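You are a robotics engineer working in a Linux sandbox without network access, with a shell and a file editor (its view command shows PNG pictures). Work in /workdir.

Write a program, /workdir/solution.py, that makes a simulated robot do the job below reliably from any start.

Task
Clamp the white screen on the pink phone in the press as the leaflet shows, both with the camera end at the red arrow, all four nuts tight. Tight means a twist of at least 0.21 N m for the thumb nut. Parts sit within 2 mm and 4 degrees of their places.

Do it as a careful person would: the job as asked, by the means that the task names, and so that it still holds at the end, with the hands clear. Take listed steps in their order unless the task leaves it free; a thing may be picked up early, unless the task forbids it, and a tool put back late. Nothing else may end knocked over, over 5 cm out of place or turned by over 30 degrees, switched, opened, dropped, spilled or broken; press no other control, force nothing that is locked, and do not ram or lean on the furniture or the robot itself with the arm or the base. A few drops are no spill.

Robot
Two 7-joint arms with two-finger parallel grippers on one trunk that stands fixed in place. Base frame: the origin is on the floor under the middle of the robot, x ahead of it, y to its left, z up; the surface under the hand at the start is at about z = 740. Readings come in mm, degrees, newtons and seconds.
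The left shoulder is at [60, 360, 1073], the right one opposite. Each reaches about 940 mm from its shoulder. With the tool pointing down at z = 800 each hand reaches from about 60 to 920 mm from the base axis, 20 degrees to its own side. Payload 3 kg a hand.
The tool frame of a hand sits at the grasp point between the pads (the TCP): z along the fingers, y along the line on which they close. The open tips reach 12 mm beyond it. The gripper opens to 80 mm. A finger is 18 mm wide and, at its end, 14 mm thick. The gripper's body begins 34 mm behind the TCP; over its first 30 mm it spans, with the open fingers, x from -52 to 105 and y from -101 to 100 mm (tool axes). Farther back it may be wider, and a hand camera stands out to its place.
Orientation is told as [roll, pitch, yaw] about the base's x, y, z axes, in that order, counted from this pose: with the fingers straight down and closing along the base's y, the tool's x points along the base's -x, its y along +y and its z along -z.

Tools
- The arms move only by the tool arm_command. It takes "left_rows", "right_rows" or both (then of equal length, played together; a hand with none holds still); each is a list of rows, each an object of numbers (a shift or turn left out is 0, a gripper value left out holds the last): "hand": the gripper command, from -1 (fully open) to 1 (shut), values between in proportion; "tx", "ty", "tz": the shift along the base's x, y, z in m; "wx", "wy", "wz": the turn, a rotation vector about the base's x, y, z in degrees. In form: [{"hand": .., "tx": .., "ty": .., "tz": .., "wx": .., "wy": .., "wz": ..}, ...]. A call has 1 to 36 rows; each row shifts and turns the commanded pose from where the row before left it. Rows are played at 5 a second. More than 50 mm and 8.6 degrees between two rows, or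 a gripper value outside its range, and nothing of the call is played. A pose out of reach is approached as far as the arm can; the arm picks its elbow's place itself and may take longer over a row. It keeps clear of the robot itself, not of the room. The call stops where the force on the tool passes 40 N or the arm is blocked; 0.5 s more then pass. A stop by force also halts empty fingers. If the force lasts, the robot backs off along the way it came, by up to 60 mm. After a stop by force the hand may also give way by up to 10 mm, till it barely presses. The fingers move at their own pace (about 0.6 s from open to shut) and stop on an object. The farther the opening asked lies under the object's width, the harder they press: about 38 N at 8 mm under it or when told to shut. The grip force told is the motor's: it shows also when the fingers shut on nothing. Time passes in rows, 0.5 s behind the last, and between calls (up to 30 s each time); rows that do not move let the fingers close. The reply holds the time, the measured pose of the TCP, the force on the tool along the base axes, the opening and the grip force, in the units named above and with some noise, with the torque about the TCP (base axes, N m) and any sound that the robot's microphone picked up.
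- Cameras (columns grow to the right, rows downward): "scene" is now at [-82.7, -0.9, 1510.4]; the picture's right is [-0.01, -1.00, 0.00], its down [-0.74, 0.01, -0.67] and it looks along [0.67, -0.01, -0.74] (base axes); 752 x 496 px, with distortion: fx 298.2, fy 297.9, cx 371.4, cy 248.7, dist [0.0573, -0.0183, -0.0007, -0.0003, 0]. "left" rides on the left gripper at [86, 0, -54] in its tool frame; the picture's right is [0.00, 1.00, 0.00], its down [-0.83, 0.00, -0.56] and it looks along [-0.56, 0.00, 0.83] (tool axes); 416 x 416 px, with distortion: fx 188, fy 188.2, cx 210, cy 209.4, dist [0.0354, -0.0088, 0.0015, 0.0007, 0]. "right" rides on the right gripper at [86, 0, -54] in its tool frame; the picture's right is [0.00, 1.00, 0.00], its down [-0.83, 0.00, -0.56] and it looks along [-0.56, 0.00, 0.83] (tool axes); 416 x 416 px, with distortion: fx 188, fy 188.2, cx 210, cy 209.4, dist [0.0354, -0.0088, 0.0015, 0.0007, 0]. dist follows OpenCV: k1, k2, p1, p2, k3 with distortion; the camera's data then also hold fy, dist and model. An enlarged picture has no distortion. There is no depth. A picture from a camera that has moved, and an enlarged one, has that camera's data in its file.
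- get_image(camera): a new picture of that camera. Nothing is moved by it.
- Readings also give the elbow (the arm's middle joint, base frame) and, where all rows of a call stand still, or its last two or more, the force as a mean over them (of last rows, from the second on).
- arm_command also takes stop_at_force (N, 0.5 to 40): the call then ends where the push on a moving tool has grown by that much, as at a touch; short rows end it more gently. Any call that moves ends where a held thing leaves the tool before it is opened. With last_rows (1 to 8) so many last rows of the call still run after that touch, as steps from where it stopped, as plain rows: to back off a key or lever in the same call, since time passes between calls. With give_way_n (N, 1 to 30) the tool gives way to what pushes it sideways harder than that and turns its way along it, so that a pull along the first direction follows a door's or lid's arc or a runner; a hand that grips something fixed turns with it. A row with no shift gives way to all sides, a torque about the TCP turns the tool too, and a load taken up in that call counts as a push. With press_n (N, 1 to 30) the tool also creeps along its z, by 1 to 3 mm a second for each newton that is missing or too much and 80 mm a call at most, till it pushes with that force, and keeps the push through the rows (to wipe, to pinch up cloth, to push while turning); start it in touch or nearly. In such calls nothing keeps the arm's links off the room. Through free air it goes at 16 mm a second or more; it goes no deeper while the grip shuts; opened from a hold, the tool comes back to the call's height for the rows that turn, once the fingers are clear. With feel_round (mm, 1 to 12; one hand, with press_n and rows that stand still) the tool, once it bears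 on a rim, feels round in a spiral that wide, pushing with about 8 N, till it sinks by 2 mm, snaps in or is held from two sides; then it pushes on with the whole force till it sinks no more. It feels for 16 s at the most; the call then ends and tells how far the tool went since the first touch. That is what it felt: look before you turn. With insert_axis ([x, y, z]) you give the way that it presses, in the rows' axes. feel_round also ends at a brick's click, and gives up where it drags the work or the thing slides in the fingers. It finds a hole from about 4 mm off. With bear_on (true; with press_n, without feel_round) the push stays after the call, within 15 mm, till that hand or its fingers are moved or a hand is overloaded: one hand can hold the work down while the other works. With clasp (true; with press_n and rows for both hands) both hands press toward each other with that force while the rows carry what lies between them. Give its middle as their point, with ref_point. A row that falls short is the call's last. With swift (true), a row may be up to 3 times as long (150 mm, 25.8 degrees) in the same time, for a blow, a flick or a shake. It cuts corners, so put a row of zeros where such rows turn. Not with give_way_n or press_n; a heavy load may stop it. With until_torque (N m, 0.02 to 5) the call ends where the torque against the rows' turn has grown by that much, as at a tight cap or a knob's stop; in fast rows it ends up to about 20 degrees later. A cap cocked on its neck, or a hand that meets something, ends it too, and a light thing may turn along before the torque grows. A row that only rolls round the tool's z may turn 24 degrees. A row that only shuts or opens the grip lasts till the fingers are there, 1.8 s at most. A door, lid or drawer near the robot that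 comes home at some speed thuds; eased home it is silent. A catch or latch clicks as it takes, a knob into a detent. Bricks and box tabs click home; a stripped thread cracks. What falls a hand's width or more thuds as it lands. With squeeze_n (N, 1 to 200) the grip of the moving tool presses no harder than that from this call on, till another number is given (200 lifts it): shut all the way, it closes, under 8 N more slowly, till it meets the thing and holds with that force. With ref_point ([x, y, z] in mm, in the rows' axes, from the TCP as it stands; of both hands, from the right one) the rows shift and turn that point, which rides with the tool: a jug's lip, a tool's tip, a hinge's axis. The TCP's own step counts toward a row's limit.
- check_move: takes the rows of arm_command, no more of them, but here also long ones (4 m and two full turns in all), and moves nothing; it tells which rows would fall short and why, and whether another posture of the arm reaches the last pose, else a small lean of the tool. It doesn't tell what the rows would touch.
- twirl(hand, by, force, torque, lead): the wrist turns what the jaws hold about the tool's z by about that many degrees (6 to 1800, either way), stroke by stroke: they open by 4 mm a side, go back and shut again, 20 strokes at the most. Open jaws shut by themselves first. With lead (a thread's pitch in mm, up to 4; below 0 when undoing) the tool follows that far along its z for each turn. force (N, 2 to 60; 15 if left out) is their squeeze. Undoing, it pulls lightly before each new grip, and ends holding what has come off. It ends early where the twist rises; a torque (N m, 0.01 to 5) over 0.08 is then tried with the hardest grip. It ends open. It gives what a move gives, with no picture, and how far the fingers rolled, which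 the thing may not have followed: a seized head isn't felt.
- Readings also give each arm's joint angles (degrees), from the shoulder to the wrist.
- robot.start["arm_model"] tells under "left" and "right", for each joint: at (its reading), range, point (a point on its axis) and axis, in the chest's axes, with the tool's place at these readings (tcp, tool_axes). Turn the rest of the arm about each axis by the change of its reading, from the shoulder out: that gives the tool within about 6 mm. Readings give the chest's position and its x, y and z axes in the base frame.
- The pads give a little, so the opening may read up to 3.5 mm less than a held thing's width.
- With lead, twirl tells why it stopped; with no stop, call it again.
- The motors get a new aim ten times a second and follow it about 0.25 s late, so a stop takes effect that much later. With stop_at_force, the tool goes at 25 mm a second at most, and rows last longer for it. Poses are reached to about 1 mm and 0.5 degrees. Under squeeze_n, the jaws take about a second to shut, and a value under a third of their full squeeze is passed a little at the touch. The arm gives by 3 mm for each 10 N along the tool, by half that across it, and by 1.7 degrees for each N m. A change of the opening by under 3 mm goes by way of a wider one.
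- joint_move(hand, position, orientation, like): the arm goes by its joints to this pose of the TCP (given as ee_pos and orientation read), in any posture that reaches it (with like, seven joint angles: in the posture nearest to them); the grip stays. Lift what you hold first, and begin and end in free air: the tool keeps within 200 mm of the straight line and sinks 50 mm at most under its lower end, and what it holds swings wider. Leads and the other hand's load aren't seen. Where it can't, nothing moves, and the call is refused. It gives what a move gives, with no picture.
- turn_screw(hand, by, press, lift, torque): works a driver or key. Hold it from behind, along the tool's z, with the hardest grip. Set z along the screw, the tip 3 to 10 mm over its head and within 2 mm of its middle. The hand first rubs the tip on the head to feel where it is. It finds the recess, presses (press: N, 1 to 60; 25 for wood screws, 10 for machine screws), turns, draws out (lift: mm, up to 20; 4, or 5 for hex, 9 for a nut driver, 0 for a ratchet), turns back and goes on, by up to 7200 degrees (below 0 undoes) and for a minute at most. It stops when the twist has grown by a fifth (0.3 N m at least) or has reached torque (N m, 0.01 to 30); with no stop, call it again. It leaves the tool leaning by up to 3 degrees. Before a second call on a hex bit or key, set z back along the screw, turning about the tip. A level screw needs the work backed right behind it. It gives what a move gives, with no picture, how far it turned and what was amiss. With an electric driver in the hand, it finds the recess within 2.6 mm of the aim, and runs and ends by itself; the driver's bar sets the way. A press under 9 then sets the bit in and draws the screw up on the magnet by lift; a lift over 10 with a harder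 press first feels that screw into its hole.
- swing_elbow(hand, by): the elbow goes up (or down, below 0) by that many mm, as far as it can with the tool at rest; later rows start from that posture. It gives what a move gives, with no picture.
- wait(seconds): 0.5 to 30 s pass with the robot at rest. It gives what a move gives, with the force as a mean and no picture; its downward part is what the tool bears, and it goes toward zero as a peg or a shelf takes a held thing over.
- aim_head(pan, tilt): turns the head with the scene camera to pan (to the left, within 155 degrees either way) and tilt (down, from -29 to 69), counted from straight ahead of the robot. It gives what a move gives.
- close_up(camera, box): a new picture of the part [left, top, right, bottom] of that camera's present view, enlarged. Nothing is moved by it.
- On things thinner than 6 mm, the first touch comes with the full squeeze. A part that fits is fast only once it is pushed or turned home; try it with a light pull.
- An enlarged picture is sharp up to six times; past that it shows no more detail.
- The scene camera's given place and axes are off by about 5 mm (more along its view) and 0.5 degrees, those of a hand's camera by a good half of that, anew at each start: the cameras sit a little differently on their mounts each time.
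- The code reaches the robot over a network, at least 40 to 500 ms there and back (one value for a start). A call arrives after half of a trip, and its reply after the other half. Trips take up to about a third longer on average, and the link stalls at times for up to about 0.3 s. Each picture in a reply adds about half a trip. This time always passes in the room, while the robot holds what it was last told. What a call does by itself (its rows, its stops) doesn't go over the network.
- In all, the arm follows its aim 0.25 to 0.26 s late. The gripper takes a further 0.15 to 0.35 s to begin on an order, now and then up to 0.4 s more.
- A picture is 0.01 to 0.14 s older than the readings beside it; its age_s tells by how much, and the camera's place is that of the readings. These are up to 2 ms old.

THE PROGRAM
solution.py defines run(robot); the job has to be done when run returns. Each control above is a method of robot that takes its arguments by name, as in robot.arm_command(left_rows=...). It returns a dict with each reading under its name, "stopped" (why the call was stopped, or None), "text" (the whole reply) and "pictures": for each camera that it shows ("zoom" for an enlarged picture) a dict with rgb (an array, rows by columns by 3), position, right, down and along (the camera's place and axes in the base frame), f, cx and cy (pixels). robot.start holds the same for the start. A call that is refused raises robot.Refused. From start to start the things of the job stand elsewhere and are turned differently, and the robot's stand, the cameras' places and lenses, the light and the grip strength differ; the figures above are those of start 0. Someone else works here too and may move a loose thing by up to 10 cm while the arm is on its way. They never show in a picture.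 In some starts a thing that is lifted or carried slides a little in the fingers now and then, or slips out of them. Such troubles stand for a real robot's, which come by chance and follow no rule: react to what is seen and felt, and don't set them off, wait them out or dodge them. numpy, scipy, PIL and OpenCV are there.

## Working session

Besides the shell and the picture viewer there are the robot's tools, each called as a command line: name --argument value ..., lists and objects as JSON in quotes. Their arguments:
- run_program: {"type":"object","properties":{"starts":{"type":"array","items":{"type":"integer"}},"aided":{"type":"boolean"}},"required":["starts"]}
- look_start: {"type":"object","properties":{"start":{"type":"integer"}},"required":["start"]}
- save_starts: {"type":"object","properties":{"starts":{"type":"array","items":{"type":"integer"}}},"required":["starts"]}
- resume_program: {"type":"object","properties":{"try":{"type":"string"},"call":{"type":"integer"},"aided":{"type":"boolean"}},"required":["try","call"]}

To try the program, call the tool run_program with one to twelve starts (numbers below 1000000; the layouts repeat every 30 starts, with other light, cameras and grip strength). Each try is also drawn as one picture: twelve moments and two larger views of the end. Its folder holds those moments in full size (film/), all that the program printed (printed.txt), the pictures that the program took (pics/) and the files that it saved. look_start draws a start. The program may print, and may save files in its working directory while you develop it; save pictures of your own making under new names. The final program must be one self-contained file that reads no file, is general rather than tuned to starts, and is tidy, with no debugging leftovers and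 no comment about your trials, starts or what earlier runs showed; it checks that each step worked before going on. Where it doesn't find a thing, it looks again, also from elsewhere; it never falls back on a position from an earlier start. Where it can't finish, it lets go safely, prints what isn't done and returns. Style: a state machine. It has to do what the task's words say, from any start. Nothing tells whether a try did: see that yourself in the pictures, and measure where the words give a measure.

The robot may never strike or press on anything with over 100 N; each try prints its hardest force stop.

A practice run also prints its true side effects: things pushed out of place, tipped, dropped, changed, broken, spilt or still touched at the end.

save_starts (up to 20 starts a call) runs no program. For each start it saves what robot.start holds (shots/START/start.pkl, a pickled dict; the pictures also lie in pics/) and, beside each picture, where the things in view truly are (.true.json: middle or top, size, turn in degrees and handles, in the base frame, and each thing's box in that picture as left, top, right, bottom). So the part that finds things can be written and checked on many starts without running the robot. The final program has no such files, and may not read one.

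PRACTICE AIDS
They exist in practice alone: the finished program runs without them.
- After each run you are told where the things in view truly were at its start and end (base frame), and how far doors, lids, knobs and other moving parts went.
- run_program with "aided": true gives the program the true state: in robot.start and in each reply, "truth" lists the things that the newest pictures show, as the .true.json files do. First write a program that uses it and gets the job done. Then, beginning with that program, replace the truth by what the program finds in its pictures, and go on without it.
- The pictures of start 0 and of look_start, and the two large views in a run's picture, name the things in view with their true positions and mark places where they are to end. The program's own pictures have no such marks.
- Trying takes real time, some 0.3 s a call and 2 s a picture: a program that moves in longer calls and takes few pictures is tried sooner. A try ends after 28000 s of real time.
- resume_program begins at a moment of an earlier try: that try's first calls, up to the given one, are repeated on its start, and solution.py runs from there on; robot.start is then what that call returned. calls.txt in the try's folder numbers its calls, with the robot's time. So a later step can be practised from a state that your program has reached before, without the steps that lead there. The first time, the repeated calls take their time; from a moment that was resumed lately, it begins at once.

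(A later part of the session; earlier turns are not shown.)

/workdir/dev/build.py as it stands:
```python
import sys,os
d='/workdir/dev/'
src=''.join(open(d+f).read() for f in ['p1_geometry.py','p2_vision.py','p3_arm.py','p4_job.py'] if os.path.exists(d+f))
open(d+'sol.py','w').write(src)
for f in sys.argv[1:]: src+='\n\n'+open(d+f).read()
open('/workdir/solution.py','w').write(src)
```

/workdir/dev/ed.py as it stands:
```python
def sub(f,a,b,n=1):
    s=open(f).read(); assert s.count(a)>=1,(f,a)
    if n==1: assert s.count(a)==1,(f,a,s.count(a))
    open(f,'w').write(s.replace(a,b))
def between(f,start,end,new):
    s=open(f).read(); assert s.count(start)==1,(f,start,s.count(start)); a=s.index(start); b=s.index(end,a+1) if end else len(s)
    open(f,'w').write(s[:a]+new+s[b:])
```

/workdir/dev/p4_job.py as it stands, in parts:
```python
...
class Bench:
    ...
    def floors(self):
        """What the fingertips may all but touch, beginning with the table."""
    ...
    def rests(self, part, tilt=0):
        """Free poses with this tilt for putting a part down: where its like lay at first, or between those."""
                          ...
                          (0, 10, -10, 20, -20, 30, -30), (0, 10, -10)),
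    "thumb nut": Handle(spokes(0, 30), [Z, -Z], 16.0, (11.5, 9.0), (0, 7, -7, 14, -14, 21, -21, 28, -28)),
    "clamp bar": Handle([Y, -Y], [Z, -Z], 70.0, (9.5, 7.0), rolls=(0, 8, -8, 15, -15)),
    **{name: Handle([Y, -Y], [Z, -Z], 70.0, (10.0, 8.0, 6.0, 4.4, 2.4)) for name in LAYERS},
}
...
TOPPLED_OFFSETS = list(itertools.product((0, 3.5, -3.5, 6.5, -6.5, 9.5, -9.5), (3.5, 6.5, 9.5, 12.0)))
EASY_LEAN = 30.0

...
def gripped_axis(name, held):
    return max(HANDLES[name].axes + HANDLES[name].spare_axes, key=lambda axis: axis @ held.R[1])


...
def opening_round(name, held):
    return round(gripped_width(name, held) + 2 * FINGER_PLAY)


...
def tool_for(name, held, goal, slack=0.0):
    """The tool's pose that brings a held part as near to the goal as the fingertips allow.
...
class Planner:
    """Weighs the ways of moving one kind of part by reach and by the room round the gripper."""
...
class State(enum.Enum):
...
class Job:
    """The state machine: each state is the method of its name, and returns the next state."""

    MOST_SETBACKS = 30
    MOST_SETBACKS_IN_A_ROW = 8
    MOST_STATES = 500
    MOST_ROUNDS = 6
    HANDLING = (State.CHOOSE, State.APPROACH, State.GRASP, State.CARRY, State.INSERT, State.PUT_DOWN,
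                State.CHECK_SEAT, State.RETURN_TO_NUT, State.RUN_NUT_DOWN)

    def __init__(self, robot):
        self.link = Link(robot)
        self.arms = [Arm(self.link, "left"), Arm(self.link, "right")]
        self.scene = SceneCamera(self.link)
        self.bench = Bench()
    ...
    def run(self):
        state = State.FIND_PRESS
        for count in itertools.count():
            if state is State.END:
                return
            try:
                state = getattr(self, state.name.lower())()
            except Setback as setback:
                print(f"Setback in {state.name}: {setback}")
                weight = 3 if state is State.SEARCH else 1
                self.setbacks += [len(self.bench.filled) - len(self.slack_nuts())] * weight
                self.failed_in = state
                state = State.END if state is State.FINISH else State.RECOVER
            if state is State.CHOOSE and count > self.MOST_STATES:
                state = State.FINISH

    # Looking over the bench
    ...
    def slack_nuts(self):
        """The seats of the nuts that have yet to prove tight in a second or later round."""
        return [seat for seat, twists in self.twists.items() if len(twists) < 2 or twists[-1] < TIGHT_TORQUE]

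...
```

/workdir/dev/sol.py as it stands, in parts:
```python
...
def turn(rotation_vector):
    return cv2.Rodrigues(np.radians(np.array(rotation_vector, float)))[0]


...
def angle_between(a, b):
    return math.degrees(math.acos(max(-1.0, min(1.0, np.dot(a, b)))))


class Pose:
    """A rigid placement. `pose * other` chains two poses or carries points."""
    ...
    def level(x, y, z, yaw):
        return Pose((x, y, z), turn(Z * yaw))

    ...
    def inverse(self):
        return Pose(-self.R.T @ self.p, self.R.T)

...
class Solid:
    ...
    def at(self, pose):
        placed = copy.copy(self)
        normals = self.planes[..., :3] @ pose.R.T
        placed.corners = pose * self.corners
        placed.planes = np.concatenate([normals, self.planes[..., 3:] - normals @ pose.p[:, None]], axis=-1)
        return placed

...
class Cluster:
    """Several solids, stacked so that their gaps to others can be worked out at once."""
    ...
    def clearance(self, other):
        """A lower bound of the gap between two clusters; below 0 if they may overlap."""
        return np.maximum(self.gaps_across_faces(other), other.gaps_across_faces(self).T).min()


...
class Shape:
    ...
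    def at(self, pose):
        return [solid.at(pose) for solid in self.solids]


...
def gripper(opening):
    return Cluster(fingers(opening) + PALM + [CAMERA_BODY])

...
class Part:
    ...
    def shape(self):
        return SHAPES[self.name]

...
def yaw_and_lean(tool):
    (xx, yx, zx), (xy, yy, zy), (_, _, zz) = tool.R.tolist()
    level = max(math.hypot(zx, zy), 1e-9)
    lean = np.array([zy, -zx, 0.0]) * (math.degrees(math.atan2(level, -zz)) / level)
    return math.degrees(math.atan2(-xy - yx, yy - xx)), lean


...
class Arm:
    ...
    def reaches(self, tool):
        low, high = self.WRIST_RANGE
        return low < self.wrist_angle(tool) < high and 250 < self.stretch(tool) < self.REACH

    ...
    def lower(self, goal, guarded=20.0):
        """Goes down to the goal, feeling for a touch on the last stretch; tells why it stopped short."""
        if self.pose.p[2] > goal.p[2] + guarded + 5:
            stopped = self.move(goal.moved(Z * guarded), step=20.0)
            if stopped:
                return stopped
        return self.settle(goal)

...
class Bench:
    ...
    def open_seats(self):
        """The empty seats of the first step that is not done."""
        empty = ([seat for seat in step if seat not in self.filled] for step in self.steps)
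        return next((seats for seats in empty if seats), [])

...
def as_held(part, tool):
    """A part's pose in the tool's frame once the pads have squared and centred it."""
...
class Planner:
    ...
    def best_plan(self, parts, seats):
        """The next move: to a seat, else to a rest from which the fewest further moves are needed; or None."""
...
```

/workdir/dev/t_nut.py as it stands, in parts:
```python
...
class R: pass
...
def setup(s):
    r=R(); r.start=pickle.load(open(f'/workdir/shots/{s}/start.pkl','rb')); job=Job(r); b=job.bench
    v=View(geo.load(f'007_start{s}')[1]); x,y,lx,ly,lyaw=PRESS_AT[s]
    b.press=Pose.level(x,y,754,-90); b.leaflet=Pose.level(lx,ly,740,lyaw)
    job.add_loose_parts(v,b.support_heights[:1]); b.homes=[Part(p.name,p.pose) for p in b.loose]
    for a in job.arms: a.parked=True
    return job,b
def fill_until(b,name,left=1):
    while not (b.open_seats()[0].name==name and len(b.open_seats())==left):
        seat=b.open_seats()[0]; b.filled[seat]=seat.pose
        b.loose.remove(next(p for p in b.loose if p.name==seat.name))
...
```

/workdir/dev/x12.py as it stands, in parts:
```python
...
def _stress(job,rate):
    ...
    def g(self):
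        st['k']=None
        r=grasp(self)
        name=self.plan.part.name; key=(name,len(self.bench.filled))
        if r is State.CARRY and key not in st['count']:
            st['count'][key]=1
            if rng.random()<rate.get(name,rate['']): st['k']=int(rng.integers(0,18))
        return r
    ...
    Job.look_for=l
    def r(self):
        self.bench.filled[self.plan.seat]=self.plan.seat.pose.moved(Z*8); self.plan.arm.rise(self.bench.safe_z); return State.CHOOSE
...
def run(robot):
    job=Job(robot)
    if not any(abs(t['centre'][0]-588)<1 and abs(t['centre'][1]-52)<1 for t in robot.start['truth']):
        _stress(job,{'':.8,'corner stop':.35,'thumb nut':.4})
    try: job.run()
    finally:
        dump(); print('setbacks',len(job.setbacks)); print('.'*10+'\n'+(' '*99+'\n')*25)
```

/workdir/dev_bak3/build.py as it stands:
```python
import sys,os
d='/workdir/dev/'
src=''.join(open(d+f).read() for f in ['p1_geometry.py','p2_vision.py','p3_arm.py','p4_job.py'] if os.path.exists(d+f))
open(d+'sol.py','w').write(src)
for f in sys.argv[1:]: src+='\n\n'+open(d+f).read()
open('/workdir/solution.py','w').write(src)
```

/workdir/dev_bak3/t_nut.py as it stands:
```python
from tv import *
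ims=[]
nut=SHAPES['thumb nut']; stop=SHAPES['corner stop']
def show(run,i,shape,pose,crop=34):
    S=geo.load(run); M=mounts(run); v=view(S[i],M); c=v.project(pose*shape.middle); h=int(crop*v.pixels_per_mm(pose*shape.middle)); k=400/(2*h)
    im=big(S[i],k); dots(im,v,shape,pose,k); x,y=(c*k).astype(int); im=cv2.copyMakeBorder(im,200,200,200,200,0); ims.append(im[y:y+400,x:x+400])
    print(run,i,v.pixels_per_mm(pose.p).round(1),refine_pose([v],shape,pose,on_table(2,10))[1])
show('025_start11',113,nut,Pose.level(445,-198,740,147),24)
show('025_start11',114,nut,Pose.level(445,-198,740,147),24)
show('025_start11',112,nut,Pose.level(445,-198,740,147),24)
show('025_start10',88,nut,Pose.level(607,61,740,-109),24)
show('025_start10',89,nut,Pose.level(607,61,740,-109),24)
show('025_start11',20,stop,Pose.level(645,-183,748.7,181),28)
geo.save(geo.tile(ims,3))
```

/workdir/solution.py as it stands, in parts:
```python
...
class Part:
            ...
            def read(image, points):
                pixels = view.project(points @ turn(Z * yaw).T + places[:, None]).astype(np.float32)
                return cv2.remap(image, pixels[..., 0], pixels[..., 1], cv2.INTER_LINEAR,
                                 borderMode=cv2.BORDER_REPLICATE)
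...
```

```bash
cd /workdir/dev; grep -n "^def tool_for" -A16 ../dev_bak3/p4_job.py; grep -n "^def as_held" -A14 ../dev_bak3/p4_job.py; cat > t_nut2.py <<'E'
from t_nut import *
job,b=setup(2); fill_until(b,'thumb nut'); p=b.loose[0]
pl=Planner(b,job.arms,'thumb nut')
r90=b.rests(p,90); r0=b.rests(p,0)
ways=pl.pickings(p,r90[0])
import collections
C=collections.Counter()
for cost,arm,grip,held in ways:
    tool=r90[0]*grip
    lean=np.linalg.norm(yaw_and_lean(tool)[1])
    goals=[g for g in r0 if angle_between(g.R[2]@held.R.T,-Z)<66]
    if not goals: C[(round(lean),'nogoal',tuple(np.abs(gripped_axis('thumb nut',held)).round(1)))]+=1; continue
    best=[]
    for g in goals[:16]:
        t=tool_for('thumb nut',held,g,16)
        hand=gripper(opening_round('thumb nut',held)).at(t)
        best.append((round(hand.clearance(Cluster(b.floors()[:1])),1),round(np.linalg.norm(yaw_and_lean(t)[1])),arm.reaches(t)))
    C[(round(lean),max(best),tuple(held.inverse().p.round()))]+=1
for k,v in sorted(C.items(),key=str)[:60]: print(k,v)
E
python3 t_nut2.py | sed 's/np.float64//g'
```

```text
242:def tool_for(name, held, goal, slack=0.0):
243-    """The tool's pose that brings a held part as near to the goal as the fingertips allow.
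244-
245-    To spare the tool a steep lean, the part may be left tilted by up to the slack.
246-    """
247-    lean = yaw_and_lean(goal * held.inverse())[1]
248-    tilt = min(slack, np.linalg.norm(lean) - EASY_LEAN)
249-    if tilt > 0:
250-        tilted = Part(name, goal.moved(rotation=-tilt * unit(lean)))
251-        goal = tilted.pose.moved(Z * (Part(name, goal).heights.min() - tilted.heights.min()))
252-    return (goal * held.inverse()).moved(Z * overhang(name, held))
253-
254-
255-@dataclass
256-class Plan:
257-    """Which hand takes which part by which grip, for a seat or else to put it down for a better grip."""
258-    cost: float
221:def as_held(part, tool):
222-    """A part's pose in the tool's frame once the pads have squared and centred it."""
223-    loose = tool.inverse() * part.pose
224-    normal = loose.R @ gripped_axis(part.name, loose)
225-    if part.name in LAYERS:
226-        rotation = Z * (90 - math.degrees(math.atan2(normal[1], normal[0])))
227-    else:
228-        rotation = unit(np.cross(normal, Y)) * angle_between(normal, Y)
229-    top = part.shape.high[2]
230-    squared = twisted(loose, loose * (0, 0, max(top / 2, top - 7)), np.append(np.zeros(3), rotation))
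231-    return squared.moved(-Y * (squared * part.shape.middle))
232-
233-
234-def overhang(name, held):
235-    """How far the fingertips stand out under a part that is held so."""
(0, 'nogoal', ((0.0), (0.0), (1.0))) 112
(0, 'nogoal', ((1.0), (0.0), (0.0))) 56
(16, 'nogoal', ((0.9), (0.5), (0.0))) 56
(44, 'nogoal', ((0.0), (0.0), (1.0))) 56
(44, 'nogoal', ((1.0), (0.0), (0.0))) 28
(44, ((-0.5), 30, True), ((0.0), (12.0), (16.0))) 1
(44, ((-1.2), 30, True), ((0.0), (9.0), (17.0))) 1
(44, ((-10.3), 30, True), ((-0.0), (9.0), (7.0))) 1
(44, ((-11.2), 30, True), ((-0.0), (6.0), (7.0))) 1
(44, ((-12.0), 30, True), ((-0.0), (3.0), (7.0))) 1
(44, ((-13.0), 30, True), ((-0.0), (12.0), (3.0))) 1
(44, ((-13.7), 30, True), ((-0.0), (10.0), (3.0))) 1
(44, ((-14.5), 30, True), ((-0.0), (6.0), (4.0))) 1
(44, ((-15.4), 30, True), ((-0.0), (3.0), (3.0))) 1
(44, ((-15.9), 30, True), ((-0.0), (12.0), (0.0))) 1
(44, ((-16.6), 30, True), ((-0.0), (9.0), (0.0))) 1
(44, ((-17.4), 30, True), ((-0.0), (6.0), (0.0))) 1
(44, ((-18.2), 30, True), ((-0.0), (3.0), (0.0))) 1
(44, ((-18.8), 30, True), ((-0.0), (12.0), (-3.0))) 1
(44, ((-19.5), 30, True), ((-0.0), (9.0), (-3.0))) 1
(44, ((-2.0), 30, True), ((0.0), (6.0), (16.0))) 1
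(44, ((-2.9), 30, True), ((0.0), (3.0), (16.0))) 1
(44, ((-20.3), 30, True), ((-0.0), (6.0), (-3.0))) 1
(44, ((-21.1), 30, True), ((-0.0), (3.0), (-3.0))) 1
(44, ((-3.4), 30, True), ((0.0), (12.0), (13.0))) 1
(44, ((-4.1), 30, True), ((0.0), (9.0), (13.0))) 1
(44, ((-4.9), 30, True), ((0.0), (6.0), (13.0))) 1
(44, ((-5.8), 30, True), ((0.0), (3.0), (13.0))) 1
(44, ((-6.3), 30, True), ((0.0), (12.0), (10.0))) 1
(44, ((-7.0), 30, True), ((0.0), (9.0), (10.0))) 1
(44, ((-7.8), 30, True), ((0.0), (6.0), (10.0))) 1
(44, ((-8.6), 30, True), ((0.0), (3.0), (10.0))) 1
(44, ((-9.7), 30, True), ((0.0), (12.0), (7.0))) 1
(46, 'nogoal', ((0.9), (0.5), (0.0))) 14
(46, ((-0.6), 30, True), ((-6.0), (10.0), (16.0))) 1
(46, ((-0.6), 30, True), ((6.0), (10.0), (17.0))) 1
(46, ((-13.1), 30, True), ((-6.0), (10.0), (4.0))) 1
(46, ((-13.1), 30, True), ((6.0), (10.0), (4.0))) 1
(46, ((-16.0), 30, True), ((-6.0), (10.0), (1.0))) 1
(46, ((-16.0), 30, True), ((6.0), (10.0), (1.0))) 1
(46, ((-18.8), 30, True), ((-6.0), (10.0), (-2.0))) 1
(46, ((-18.8), 30, True), ((6.0), (10.0), (-2.0))) 1
(46, ((-3.5), 30, True), ((-6.0), (10.0), (14.0))) 1
(46, ((-3.5), 30, True), ((6.0), (10.0), (14.0))) 1
(46, ((-6.3), 30, True), ((-6.0), (10.0), (11.0))) 1
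(46, ((-6.3), 30, True), ((6.0), (10.0), (11.0))) 1
(46, ((-9.7), 30, True), ((-6.0), (10.0), (7.0))) 1
(46, ((-9.7), 30, True), ((6.0), (10.0), (7.0))) 1
(50, 'nogoal', ((0.0), (0.0), (1.0))) 56
(50, 'nogoal', ((1.0), (0.0), (0.0))) 28
(50, ((-11.5), 30, True), ((0.0), (12.0), (7.0))) 1
(50, ((-11.9), 30, True), ((-0.0), (10.0), (7.0))) 1
(50, ((-12.5), 30, True), ((-0.0), (7.0), (7.0))) 1
(50, ((-13.0), 30, True), ((-0.0), (4.0), (7.0))) 1
(50, ((-15.0), 30, True), ((-0.0), (12.0), (4.0))) 1
(50, ((-15.4), 30, True), ((-0.0), (10.0), (4.0))) 1
(50, ((-15.9), 30, True), ((-0.0), (6.0), (3.0))) 1
(50, ((-16.4), 30, True), ((-0.0), (4.0), (3.0))) 1
(50, ((-17.9), 30, True), ((-0.0), (12.0), (1.0))) 1
(50, ((-18.3), 30, True), ((-0.0), (10.0), (0.0))) 1
```

```bash
cd /workdir; grep -n "EASY_LEAN =" dev_bak3/p4_job.py; grep -H -E "^# plan .*thumb nut.*rest \[" runs/*/printed.txt | cut -c1-190; echo; grep -H -E "^# plan .*corner stop.*rest \[" runs/*/printed.txt | cut -c1-190 | tail; echo; grep -H -E "FORCED.*nut|found2 thumb|found thumb" runs/*/printed.txt | cut -c1-160 | tail -30
```

```text
182:EASY_LEAN = 25.0

runs/024_start5/printed.txt:# plan right corner stop [ 418. -176.  750.] cost 12.42 wrist -114 lean [-26. -36.   0.] seat None rest [ 409.36735864 -170.54727325  739.60406115]
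runs/024_start5/printed.txt:# plan right corner stop [ 425. -122.  750.] cost 10.18 wrist -64 lean [-0.  0.  0.] seat None rest [ 432.06541787 -141.47193931  749.60406115]
runs/024_start6/printed.txt:# plan right corner stop [ 399. -228.  750.] cost 10.7 wrist -30 lean [-35.  27.   0.] seat None rest [431.14917651 -15.0429344  740.36740204]
runs/024_start6/printed.txt:# plan left corner stop [507. -42. 750.] cost 15.39 wrist -44 lean [-0. -0.  0.] seat None rest [431.14917651   0.7570656  750.36740204]
runs/024_start6/printed.txt:# plan left corner stop [431.   1. 750.] cost 9.26 wrist -45 lean [50.  0.  0.] seat None rest [431.14917651 -15.0429344  740.36740204]
runs/029_start7/printed.txt:# plan right corner stop [ 684. -168.  767.] cost 25.54 wrist -72 lean [ 0. 16.  0.] seat None rest [438.632814   -98.28846238 749.74786472]
runs/029_start7/printed.txt:# plan right corner stop [ 684. -171.  767.] cost 27.36 wrist -25 lean [12. 11.  0.] seat None rest [ 435.54832849 -147.51947168  770.74786472]
runs/029_start7/printed.txt:# plan right corner stop [ 436. -148.  771.] cost 17.75 wrist -105 lean [-35. -35.   0.] seat None rest [421.28958665 -60.22974023 749.74786472]
runs/029_start7/printed.txt:# plan right corner stop [421. -60. 750.] cost 9.21 wrist -93 lean [-35. -35.   0.] seat None rest [410.1172995  -49.05745309 739.74786472]

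runs/023_start4/printed.txt:# found thumb nut [443.4  62.4 742.9] yaw 66.0 tilt 22.0 q0.95
runs/023_start4/printed.txt:# found thumb nut [438.2  63.  743.4] yaw 12.0 tilt 21.6 q0.87
runs/025_start10/printed.txt:# found thumb nut [604.9  59.  742.5] yaw -18.0 tilt 20.5 q0.90
runs/025_start11/printed.txt:# found thumb nut [ 447.  -199.7  741.3] yaw 13.8 tilt 18.0 q0.89
runs/025_start11/printed.txt:# found thumb nut [661.4 -89.8 795.6] yaw -67.1 tilt 4.2 q0.79
runs/025_start11/printed.txt:# found thumb nut [ 449.1 -195.6  744.4] yaw 33.8 tilt 25.9 q0.90
runs/025_start11/printed.txt:# found thumb nut [ 448.4 -200.   743.5] yaw -17.4 tilt 23.0 q0.88
runs/025_start11/printed.txt:# found thumb nut [ 446.7 -200.9  743.3] yaw 3.1 tilt 23.1 q0.93
runs/025_start11/printed.txt:# found thumb nut [ 448.9 -196.2  744. ] yaw -3.9 tilt 24.2 q0.95
runs/025_start11/printed.txt:# found thumb nut [ 447.2 -200.6  742.4] yaw 4.7 tilt 23.1 q0.94
runs/025_start11/printed.txt:# found thumb nut [ 448.6 -195.6  744.2] yaw 4.8 tilt 25.7 q0.89
runs/025_start11/printed.txt:# found thumb nut [ 446.2 -202.   743.6] yaw -33.4 tilt 25.7 q0.91
runs/025_start11/printed.txt:# found thumb nut [ 448.7 -195.7  744.5] yaw -1.8 tilt 26.4 q0.90
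```

```bash
cd /workdir/dev; python3 - <<'E'
from ed import sub
f='p4_job.py'
sub(f,"EASY_LEAN = 30.0","EASY_LEAN = 20.0")
sub(f,'[Z, -Z], 16.0, (11.5, 9.0)','[Z, -Z], 26.0, (11.5, 9.0)')
sub(f,'[Z, -Z], 70.0, (9.5, 7.0)','[Z, -Z], 60.0, (9.5, 7.0, 5.0)')
sub(f,'[Z, -Z], 70.0, (10.0','[Z, -Z], 60.0, (10.0')
sub(f,"    MOST_STATES = 500\n","    MOST_STATES_IN_A_ROW = 110\n")
sub(f,'''        state = State.FIND_PRESS
        for count in itertools.count():
            if state is State.END:
                return
            try:
                state = getattr(self, state.name.lower())()
            except Setback as setback:
                print(f"Setback in {state.name}: {setback}")
                weight = 3 if state is State.SEARCH else 1
                self.setbacks += [len(self.bench.filled) - len(self.slack_nuts())] * weight
                self.failed_in = state
                state = State.END if state is State.FINISH else State.RECOVER
            if state is State.CHOOSE and count > self.MOST_STATES:
                state = State.FINISH
''','''        state, history = State.FIND_PRESS, []
        while state is not State.END:
            history.append(self.progress)
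            if state is State.CHOOSE and history.count(self.progress) > self.MOST_STATES_IN_A_ROW:
                state = State.FINISH
            try:
                state = getattr(self, state.name.lower())()
            except Setback as setback:
                print(f"Setback in {state.name}: {setback}")
                self.setbacks += [self.progress] * (3 if state is State.SEARCH else 1)
                self.failed_in = state
                state = State.END if state is State.FINISH else State.RECOVER

    @property
    def progress(self):
        return len(self.bench.filled) + len(self.twists) - len(self.slack_nuts())
''')
E
python3 build.py dbg.py; (timeout 250 python3 -u t_plan.py "[0,1]" 5 > /tmp/a.txt 2>&1 &) ; timeout 250 python3 -u t_plan.py "[2,3]" 5 > /tmp/b.txt 2>&1; sleep 12; cat /tmp/a.txt /tmp/b.txt
```

```text
corner stop (180, 0, 0) [513.   5. 755.]
thumb nut (180, 0, 0) [562. -30. 747.]
0 178 stop l0.7|stop r0.7|stop r0.0|stop r18.2 L50 REST (43s) t90|stop r10.6 L50 REST (6s) t0|stop l1.3|pad l4.0|phon l3.5|scre l3.8|pad l5.2|plat r5.2 L10|bar r3.9 L10|bar r6.2 L13|nut r0.3|nut r0.6|nut r1.7|nut r12.5 REST (64s) t180|nut r18.8 L44 REST (39s) t90|nut r11.4 L44 REST (12s) t0|nut r2.8
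corner stop (0, -90, 0) [516. -85. 750.]
thumb nut (90, 0, 0) [477.  95. 753.]
corner stop (0, -90, 0) [628. -64. 750.]
thumb nut (180, 0, 0) [540.  27. 747.]
2 151 stop l0.7|stop l0.8|stop r2.9 L10|stop r14.4 L50 REST t0|stop r0.0|pad l4.9|phon l3.7|scre l4.0|pad r4.3|plat r2.7|bar r2.8|bar r4.4|nut r2.8 L7 (4s)|nut r0.3|nut r0.4|nut r12.5 REST (75s) t180|nut r18.8 L44 REST (43s) t90|nut r11.9 L44 REST (13s) t0|nut l3.3
corner stop (-90, 0, 0) [781.  28. 750.]
thumb nut (90, 0, 0) [544.  61. 753.]
3 41 stop r0.7|stop r0.6|stop l2.2|stop l16.2 REST (20s) t90|stop l10.7 L44 REST (4s) t0|stop l0.1|pad l3.4|phon l2.9|scre l3.2|pad l3.3|plat l4.7|bar r4.3 L10|bar r3.9 L10|nut r0.4|nut r0.4|nut r0.8|nut r10.1 L44 REST (7s) t0|nut l1.0
```

```bash
cd /workdir/dev; (timeout 200 python3 -u t_plan.py "[1]" 5 v > /tmp/a.txt 2>&1 &) ; cat > t_resc.py <<'E'
from t_nut import *
for s,name,mid,yaw,tilt,press in ((7,'black pad',(647,-46,777),84.8,47,(665,-70)),(7,'black pad',(647,-46,777),84.8,-47,(665,-70)),(1,'clamp bar',(713,-116,751),24,11,(665,30)),(1,'clamp bar',(713,-116,751),24,-11,(665,30)),(1,'clamp bar',(520,-20,750),24,90,(665,30)),(1,'clamp bar',(520,-20,745),24,180,(665,30)),(1,'phone',(520,-20,744),24,180,(665,30))):
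    job,b=setup(s); b.press=Pose.level(*press,754,-90); fill_until(b,name); p=next(p for p in b.loose if p.name==name)
    p.pose=Pose(mid,turn(Z*yaw)@turn(X*tilt))*Pose(-p.shape.middle)
    if tilt in (90,180): b.loose=[q for q in b.loose if q.name!='thumb nut']
    t=time.time(); pl=Planner(b,job.arms,name).best_plan([p],b.open_seats())
    if pl:
        tool=p.pose*pl.grip; held=as_held(p,tool)
        print(s,name,tilt,'cost',round(pl.cost,1),pl.arm.name,'lean',yaw_and_lean(tool)[1].round(),'tcp in part',pl.grip.p.round(1),'width',pl.width,'rest',pl.rest and pl.rest.p.round(), pl.rest and yaw_and_lean(tool_for(name,held,pl.rest,60))[1].round(),round(time.time()-t))
    else: print(s,name,tilt,None,round(time.time()-t))
E
python3 t_resc.py; sleep 100; cat /tmp/a.txt
```

```text
7 black pad 47 cost 13.5 right lean [ -3. -30.   0.] tcp in part [-32.   28.1   3.7] width 5.0 rest [479. 131. 755.] [  1. -30.   0.] 0
7 black pad -47 cost 13.3 right lean [21. 19.  0.] tcp in part [ -2.1 -30.8   4.8] width 5.0 rest [479. 131. 755.] [ 8. 29.  0.] 0
1 clamp bar 11 cost 7.1 right lean [ 4. -9.  0.] tcp in part [-1.2  2.3 16.7] width 20.0 rest None None 0
1 clamp bar -11 cost 7.1 right lean [ 4. -9.  0.] tcp in part [-1.2 -2.3 16.7] width 20.0 rest None None 0
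1 clamp bar 90 cost 5.2 left lean [-0. -0.  0.] tcp in part [ 0. 10.  5.] width 10.0 rest [470. 241. 755.] [-0. 30.  0.] 1
1 clamp bar 180 None 0
1 phone 180 None 0
corner stop (0, -90, 0) [516. -85. 750.]
thumb nut (90, 0, 0) [477.  95. 753.]
stop l0.7 0.0 None
stop l0.0 0.0 None
stop r0.7 0.0 None
stop r10.7 REST (22s) 90.0 90.0
stop r9.5 L50 REST (4s) 90.0 0.0
stop r0.0 0.0 None
pad l4.1 0.0 None
phon l2.9 0.0 None
scre l3.2 0.0 None
pad l3.5 0.0 None
plat r4.9 L10 0.0 None
bar r3.6 L10 0.0 None
bar r7.7 L18 0.0 None
nut r0.4 0.0 None
nut r0.6 0.0 None
nut r4.7 L14 0.0 None
nut r12.4 L44 REST (10s) 90.0 0.0
nut l1.0 0.0 None
1 44 stop l0.7|stop l0.0|stop r0.7|stop r10.7 REST (22s) t90|stop r9.5 L50 REST (4s) t0|stop r0.0|pad l4.1|phon l2.9|scre l3.2|pad l3.5|plat r4.9 L10|bar r3.6 L10|bar r7.7 L18|nut r0.4|nut r0.6|nut r4.7 L14|nut r12.4 L44 REST (10s) t0|nut l1.0
```

```bash
cd /workdir/dev; python3 - <<'E'
s=open('x12.py').read()
s=s.replace("""        if r is State.CARRY and key not in st['count']:
            st['count'][key]=1
""","""        if r is State.CARRY and st['count'].get(key,0)<(2 if name=='thumb nut' else 1):
            st['count'][key]=st['count'].get(key,0)+1
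""")
s=s.replace("rng.integers(0,18)","rng.integers(0,12)")
a=s.index("    def r(self):"); b=s.index("_SEED=0")
s=s[:a]+s[b:]
s=s.replace("""    if not any(abs(t['centre'][0]-588)<1 and abs(t['centre'][1]-52)<1 for t in robot.start['truth']):
        _stress(job,{'':.8,'corner stop':.35,'thumb nut':.4})""","""    _stress(job,{'':0,'corner stop':0,'thumb nut':.8})""")
open('x13.py','w').write(s)
E
python3 build.py dbg.py x13.py; tail -12 ../solution.py
```

```text
        r=look(self,name,place)
        key=name.split()[-1] if name!='phone' else 'body'
        print('# truth',[(t['centre'],t['yaw'],t.get('tilt')) for t in self.link.readings.get('truth',[]) if key in t['name'] and name.split()[0] in t['name'] and np.hypot(*(np.array(t['centre'][:2])-place[:2]))<130],'| middle',self.bench.loose[-1].middle.round(1) if r else None)
        return r
    Job.look_for=l
_SEED=0
def run(robot):
    job=Job(robot)
    _stress(job,{'':0,'corner stop':0,'thumb nut':.8})
    try: job.run()
    finally:
        dump(); print('setbacks',len(job.setbacks)); print('.'*10+'\n'+(' '*99+'\n')*25)
```

run_program --starts '[10,11]' --aided true

```text
start 10: the program ran to its end; ended at 1861 s after 921 calls; force stops 0; side effects: none; picture: runs/030_start10/film.png
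truly, at the start (base frame, mm): corner stop middle [474.0, -26.0, 755.0], turned -23.0 degrees; corner stop middle [549.0, 63.0, 755.0], turned -127.0 degrees; corner stop middle [493.0, 67.0, 755.0], turned 65.0 degrees; corner stop middle [482.0, -87.0, 755.0], turned -171.0 degrees; black rubber pad middle [522.0, 187.0, 757.0], turned -92.0 degrees; pink phone body middle [622.0, 184.0, 759.0], turned -92.0 degrees; white phone screen middle [722.0, 181.0, 756.0], turned -92.0 degrees; red rubber pad middle [509.0, -220.0, 757.0], turned -90.0 degrees; pressure plate middle [604.0, -219.0, 760.0], turned -90.0 degrees; clamp bar middle [679.0, -219.0, 760.0], turned -90.0 degrees; clamp bar middle [734.0, -218.0, 760.0], turned -90.0 degrees; thumb nut middle [607.0, 61.0, 747.0], turned -109.0 degrees; thumb nut middle [580.0, -40.0, 747.0], turned 106.0 degrees; thumb nut middle [537.0, -105.0, 747.0], turned -15.0 degrees; thumb nut middle [610.0, -108.0, 747.0], turned 110.0 degrees; press parts board middle [609.0, -219.0, 747.0], turned -90.0 degrees
truly, at the end (base frame, mm): corner stop middle [745.0, 44.0, 764.0], turned 0.0 degrees; corner stop middle [746.0, -84.0, 764.0], turned -90.0 degrees; corner stop middle [683.0, 44.0, 764.0], turned 90.0 degrees; corner stop middle [684.0, -84.0, 764.0], turned 179.0 degrees; black rubber pad middle [714.0, -21.0, 756.0], turned -90.0 degrees; pink phone body middle [715.0, -20.0, 763.0], turned -90.0 degrees; white phone screen middle [714.0, -20.0, 768.0], turned -90.0 degrees; red rubber pad middle [715.0, -20.0, 772.0], turned -90.0 degrees; pressure plate middle [715.0, -20.0, 779.0], turned -90.0 degrees; clamp bar middle [714.0, 11.0, 790.0], turned 0.0 degrees; clamp bar middle [715.0, -50.0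, 790.0], turned 0.0 degrees; thumb nut middle [666.0, -50.0, 802.0], turned -138.0 degrees; thumb nut middle [762.0, 10.0, 802.0], turned 46.0 degrees; thumb nut middle [762.0, -50.0, 802.0], turned 0.0 degrees; thumb nut middle [666.0, 10.0, 802.0], turned -2.0 degrees; orange staff t-shirt middle [737.0, -487.0, 765.0]

start 11: the program ran to its end; ended at 2318 s after 1053 calls; force stops 0; side effects: none; picture: runs/030_start11/film.png
truly, at the start (base frame, mm): corner stop middle [395.0, -55.0, 755.0], turned -93.0 degrees; corner stop middle [411.0, -133.0, 755.0], turned 95.0 degrees; corner stop middle [481.0, -21.0, 755.0], turned 171.0 degrees; corner stop middle [434.0, -188.0, 755.0], turned 107.0 degrees; black rubber pad middle [420.0, 86.0, 757.0], turned -91.0 degrees; pink phone body middle [520.0, 85.0, 759.0], turned -91.0 degrees; white phone screen middle [620.0, 84.0, 756.0], turned -91.0 degrees; red rubber pad middle [474.0, -331.0, 757.0], turned -88.0 degrees; pressure plate middle [569.0, -328.0, 760.0], turned -88.0 degrees; clamp bar middle [644.0, -325.0, 760.0], turned -88.0 degrees; clamp bar middle [699.0, -324.0, 760.0], turned -88.0 degrees; thumb nut middle [442.0, -63.0, 747.0], turned -1.0 degrees; thumb nut middle [496.0, -72.0, 747.0], turned -134.0 degrees; thumb nut middle [386.0, -221.0, 747.0], turned 95.0 degrees; thumb nut middle [506.0, -210.0, 747.0], turned 149.0 degrees; phone parts board middle [520.0, 85.0, 747.0], turned -91.0 degrees
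truly, at the end (base frame, mm): corner stop middle [645.0, -56.0, 764.0], turned 0.0 degrees; corner stop middle [583.0, -56.0, 764.0], turned 89.0 degrees; corner stop middle [644.0, -184.0, 764.0], turned -90.0 degrees; corner stop middle [582.0, -184.0, 764.0], turned 180.0 degrees; black rubber pad middle [614.0, -120.0, 756.0], turned -90.0 degrees; pink phone body middle [614.0, -120.0, 763.0], turned -91.0 degrees; white phone screen middle [614.0, -120.0, 768.0], turned -90.0 degrees; red rubber pad middle [613.0, -120.0, 772.0], turned 90.0 degrees; pressure plate middle [613.0, -120.0, 779.0], turned 90.0 degrees; clamp bar middle [612.0, -150.0, 790.0], turned 0.0 degrees; clamp bar middle [613.0, -90.0, 790.0], turned 0.0 degrees; thumb nut middle [565.0, -150.0, 802.0], turned -133.0 degrees; thumb nut middle [566.0, -90.0, 802.0], turned 133.0 degrees; thumb nut middle [661.0, -150.0, 802.0], turned 0.0 degrees; thumb nut middle [662.0, -90.0, 802.0], turned -135.0 degrees; press parts board middle [574.0, -327.0, 747.0], turned -88.0 degrees
```

```bash
cd /workdir; for s in 10 11; do echo "--- $s"; grep -E '^(Setback|Not|The|setb|Trace|  File|[A-Za-z]*Error|# (FORCED|truth|found2|twists|plan.*rest \[))' runs/030_start$s/printed.txt | cut -c1-200; done
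```

```text
--- 10
The corner stop did not go in; it is lifted and measured again.
Setback in GRASP: the right hand was stopped on its way up (stopped in row 8 (right hand): the held thing left the tool; the commanded pose is now the measured one)
# found2 clamp bar [ 734.  -218.7  754.6] yaw -89.1 tilt 0.0 q0.88
# truth [([679.0, -219.0, 760.0], -90.0, 0), ([734.0, -219.0, 760.0], -89.0, 0)] | middle [ 734.  -218.7  759.6]
# FORCED DROP thumb nut [660. -49. 863.] press frame [ 29. -54. 110.]
Setback in CARRY: the right hand did not get where it was sent (the held thing left the tool)
# found2 thumb nut [627.6 -46.4 739.6] yaw 75.3 tilt 0.0 q0.88
# truth [([607.0, 61.0, 747.0], -109.0, 0), ([628.0, -47.0, 747.0], 91.0, 0), ([610.0, -108.0, 747.0], 110.0, 0)] | middle [627.6 -46.4 746.6]
# FORCED DROP thumb nut [655. -52. 864.] press frame [ 32. -60. 110.]
Setback in CARRY: the right hand did not get where it was sent (the held thing left the tool)
# found2 thumb nut [617.7 -79.4 739.6] yaw 10.4 tilt 0.0 q0.85
# truth [([607.0, 61.0, 747.0], -109.0, 0), ([627.0, -46.0, 747.0], 91.0, 0), ([618.0, -79.0, 747.0], 54.0, 0), ([610.0, -108.0, 747.0], 110.0, 0)] | middle [617.7 -79.4 746.6]
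# FORCED DROP thumb nut [762.  10. 819.] press frame [-30.  47.  66.]
# twists 0.29 [0.15, 0.05, 0.12, 0.1, -0.04, 0.01, 0.0, -0.01, -0.07, -0.09, -0.07, 0.12, 0.17, 0.19, 0.32, 0.26, 0.28, 0.27, 0.18, 0.28, 0.18, 0.22]  
# twists 0.25 [0.2, 0.07, 0.19, 0.17, 0.09, 0.1, 0.06, 0.02, -0.01, -0.04, -0.09, -0.14, -0.1, -0.06, -0.11, 0.13, 0.29, 0.21, 0.21, 0.26, 0.19]  
# twists 0.33 [0.21, 0.21, 0.16, 0.24, 0.21, 0.08, 0.13, 0.12, 0.07, -0.02, -0.01, 0.01, -0.05, 0.04, -0.05, -0.07, -0.1, -0.1, 0.21, 0.29, 0.34, 0.31]  
# twists 0.20 [0.22, 0.14, 0.24, 0.15, 0.13]  
# twists 0.23 [0.13, 0.06, 0.04, 0.05, 0.04, 0.05, 0.01, 0.05, -0.05, -0.02, -0.09, -0.12, -0.11, 0.24, 0.14, 0.21, 0.25, 0.22, 0.22, 0.2, 0.24, 0.22]  
# twists 0.40 [0.17, 0.1, 0.18, 0.14, 0.09, 0.02, 0.1, 0.04, -0.06, 0.03, 0.03, -0.08, -0.03, -0.18, -0.08, -0.1, 0.18, 0.42, 0.37]  
# twists 0.35 [0.05, 0.09, 0.11, 0.14, 0.17, 0.01, -0.02, -0.01, -0.02, -0.05, -0.05, -0.03, -0.13, -0.09, -0.04, 0.26, 0.18, 0.22, 0.12, 0.42, 0.29]  
# twists 0.29 [0.22, 0.24, 0.04, 0.16, 0.18, 0.05, 0.06, 0.11, -0.02, -0.12, 0.0, -0.05, 0.01, -0.11, -0.17, 0.02, 0.27, 0.3, 0.27, 0.22, 0.23, 0.24]  
# twists 0.31 [0.14, 0.1, 0.14, 0.13, 0.1, 0.14, 0.11, 0.05, 0.02, 0.02, 0.01, 0.04, -0.02, -0.07, -0.16, 0.04, 0.32, 0.23, 0.27, 0.34, 0.27, 0.21]  
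# twists 0.32 [0.34, 0.29, 0.28, 0.16]  
# twists 0.29 [0.33, 0.24, 0.34, 0.17, 0.19]  
# twists 0.30 [0.33, 0.27, 0.29, 0.31, 0.25]  
# twists 0.33 [0.28, 0.15, 0.25, 0.1, 0.14, 0.2, 0.15, -0.02, 0.11, 0.02, 0.01, 0.05, -0.06, -0.06, 0.04, -0.11, -0.07, -0.17, 0.22, 0.42, 0.24, 0.3]  
# twists 0.29 [0.3, 0.27, 0.3, 0.28, 0.2, 0.2]  
# twists 0.26 [0.25, 0.2, 0.26, 0.25]  
The screen is clamped and all four nuts are tight.
setbacks 3
--- 11
Setback in GRASP: the left hand was stopped on its way up (stopped in row 9 (left hand): the held thing left the tool; the commanded pose is now the measured one)
# found2 black pad [420.2  86.2 755.3] yaw -90.5 tilt 0.0 q0.80
# truth [([420.0, 86.0, 757.0], -90.0, 0)] | middle [420.2  86.2 757.8]
# FORCED DROP thumb nut [ 567. -186.  862.] press frame [ 66. -48. 107.]
Setback in CARRY: the right hand did not get where it was sent (the held thing left the tool)
# found2 thumb nut [ 543.1 -197.9  753.7] yaw -88.2 tilt 89.8 q0.94
# truth [([536.0, -198.0, 753.0], 91.0, 90)] | middle [ 536.1 -198.1  753.7]
Setback in APPROACH: the thumb nut is not where it was
# found2 thumb nut [ 458.3 -211.6  740.3] yaw -14.5 tilt 0.0 q0.65
# truth [([458.0, -213.0, 747.0], 91.0, 0)] | middle [ 458.3 -211.6  747.3]
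# FORCED DROP thumb nut [ 499. -200.  864.] press frame [  80. -117.  109.]
Setback in CARRY: the right hand did not get where it was sent (the held thing left the tool)
# found2 thumb nut [ 462.7 -211.6  740.3] yaw 14.3 tilt 0.0 q0.63
# truth [([496.0, -72.0, 747.0], -134.0, 0), ([463.0, -212.0, 747.0], 89.0, 0), ([536.0, -198.0, 753.0], 91.0, 90)] | middle [ 462.7 -211.6  747.3]
# FORCED DROP thumb nut [566. -90. 863.] press frame [-31. -48. 109.]
Setback in CARRY: the left hand did not get where it was sent (the held thing left the tool)
# found2 thumb nut [498.5 -56.9 745. ] yaw 10.9 tilt 43.2 q0.85
# truth [([566.0, -150.0, 802.0], -128.0, 0), ([494.0, -59.0, 750.0], -9.0, 42), ([662.0, -151.0, 802.0], 11.0, 0), ([536.0, -198.0, 753.0], 91.0, 90)] | middle [494.  -58.5 750.1]
# plan right thumb nut [ 543. -198.  754.] cost 15.25 wrist -158 lean [ 12. -44.   0.] seat None rest [417.81501619 -57.85898083 740.30866039]
# FORCED DROP thumb nut [606. -83. 862.] press frame [-37.  -8. 108.]
Setback in CARRY: the right hand did not get where it was sent (the held thing left the tool)
# truth [([566.0, -150.0, 802.0], -128.0, 0), ([566.0, -90.0, 802.0], 142.0, 0), ([662.0, -150.0, 802.0], 11.0, 0), ([568.0, -78.0, 816.0], -40.0, 0)] | middle None
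Setback in CHOOSE: no hand has room and reach to take the thumb nut to its seat
# truth [([566.0, -150.0, 802.0], -128.0, 0), ([566.0, -90.0, 802.0], 142.0, 0), ([662.0, -150.0, 802.0], 11.0, 0), ([568.0, -78.0, 816.0], -40.0, 0)] | middle None
# truth [([566.0, -150.0, 802.0], -128.0, 0), ([566.0, -90.0, 802.0], 142.0, 0), ([662.0, -150.0, 802.0], 11.0, 0), ([568.0, -78.0, 816.0], -40.0, 0)] | middle None
# truth [([566.0, -150.0, 802.0], -128.0, 0), ([566.0, -90.0, 802.0], 142.0, 0)] | middle None
# truth [] | middle None
# truth [] | middle None
# found2 thumb nut [563.9 -79.1 811.5] yaw -25.8 tilt 41.7 q0.94
# truth [] | middle [566.  -75.  816.7]
Setback in APPROACH: the thumb nut is not where it was
# truth [([566.0, -150.0, 802.0], -128.0, 0), ([566.0, -90.0, 802.0], 142.0, 0), ([662.0, -150.0, 802.0], 11.0, 0), ([568.0, -78.0, 816.0], -40.0, 0)] | middle None
# truth [([566.0, -150.0, 802.0], -128.0, 0), ([566.0, -90.0, 802.0], 142.0, 0), ([662.0, -150.0, 802.0], 11.0, 0), ([568.0, -78.0, 816.0], -40.0, 0)] | middle None
# truth [([566.0, -150.0, 802.0], -128.0, 0), ([566.0, -90.0, 802.0], 142.0, 0)] | middle None
# truth [] | middle None
# truth [] | middle None
# found2 thumb nut [566.9 -72.  808.9] yaw -22.7 tilt 0.6 q0.95
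# truth [] | middle [567.  -72.  815.9]
# FORCED DROP thumb nut [652. -89. 863.] press frame [-31.  39. 109.]
Setback in CARRY: the right hand did not get where it was sent (the held thing left the tool)
# truth [([566.0, -150.0, 802.0], -128.0, 0), ([566.0, -90.0, 802.0], 142.0, 0), ([662.0, -150.0, 802.0], 11.0, 0), ([637.0, -87.0, 802.0], -109.0, 0)] | middle None
Setback in APPROACH: the thumb nut is not where it was
# truth [([566.0, -90.0, 802.0], 142.0, 0), ([662.0, -150.0, 802.0], 11.0, 0), ([637.0, -87.0, 802.0], -109.0, 0)] | middle None
# truth [([566.0, -150.0, 802.0], -128.0, 0), ([566.0, -90.0, 802.0], 142.0, 0), ([662.0, -150.0, 802.0], 11.0, 0), ([637.0, -87.0, 802.0], -109.0, 0)] | middle None
# found2 thumb nut [685.7 -74.4 788. ] yaw 14.5 tilt 170.2 q0.69
# truth [([566.0, -150.0, 802.0], -128.0, 0), ([566.0, -90.0, 802.0], 142.0, 0)] | middle [686.9 -74.4 781.1]
# plan right thumb nut [686. -74. 788.] cost 15.89 wrist 10 lean [-3. -1.  0.] seat None rest [ 383.72541626 -221.55746169  754.30866039]
Setback in APPROACH: the thumb nut is not where it was
# found2 thumb nut [636.9 -87.3 797. ] yaw -5.9 tilt 3.4 q0.78
# truth [([566.0, -90.0, 802.0], 142.0, 0), ([662.0, -150.0, 802.0], 11.0, 0), ([637.0, -87.0, 802.0], -109.0, 0)] | middle [636.9 -87.7 804. ]
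# twists 0.36 [0.06, 0.04, -0.02, -0.02, -0.05, -0.1, -0.08, -0.06, 0.15, 0.17, 0.18, 0.27, 0.38, 0.35]  
# twists 0.31 [0.12, 0.24, 0.26, 0.12, 0.11, 0.16, 0.07, -0.04, 0.08, -0.11, 0.02, 0.04, -0.03, -0.03, -0.05, -0.08, 0.2, 0.32, 0.29, 0.27, 0.34, 0.26]  
# twists 0.26 [0.27, 0.17, 0.17, 0.23, 0.26, 0.25, 0.17]  
# twists 0.32 [0.13, 0.35, 0.28, 0.35, 0.21, 0.17, 0.28, 0.32, 0.3, 0.27, 0.2]  
# twists 0.27 [0.36, 0.18, 0.18, 0.27, 0.22, 0.25, 0.17, 0.25]  
# twists 0.36 [0.12, 0.02, 0.09, 0.05, 0.12, 0.09, 0.03, -0.01, -0.07, -0.1, -0.12, -0.09, 0.15, 0.24, 0.23, 0.34, 0.38]  
# twists 0.29 [0.16, 0.12, 0.13, -0.05, 0.07, -0.01, -0.05, -0.02, -0.03, -0.08, -0.15, -0.1, 0.04, 0.27, 0.3, 0.24, 0.26, 0.26, 0.17, 0.2]  
# twists 0.32 [0.21, 0.13, 0.16, -0.01, 0.04, 0.09, 0.05, 0.01, -0.04, -0.14, -0.06, -0.05, -0.03, 0.06, 0.19, 0.3, 0.3, 0.35, 0.28, 0.15]  
# twists 0.29 [0.34, 0.14, 0.3, 0.27, 0.27, 0.03, 0.12, 0.16]  
# twists 0.30 [0.14, 0.28, 0.31, 0.2, 0.13]  
# twists 0.32 [0.24, 0.06, 0.1, 0.16, 0.02, 0.15, 0.09, 0.07, -0.05, 0.07, -0.07, 0.05, -0.08, -0.03, -0.08, -0.07, 0.18, 0.34, 0.29, 0.24, 0.35, 0.3]  
# twists 0.27 [0.22, 0.32, 0.17, 0.14, 0.25, 0.26]  
# twists 0.38 [0.23, 0.2, 0.2, 0.13, 0.19, 0.13, 0.11, 0.12, 0.02, 0.03, 0.03, -0.06, -0.06, -0.15, -0.05, 0.15, 0.33, 0.42]  
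The screen is clamped and all four nuts are tight.
setbacks 11
```

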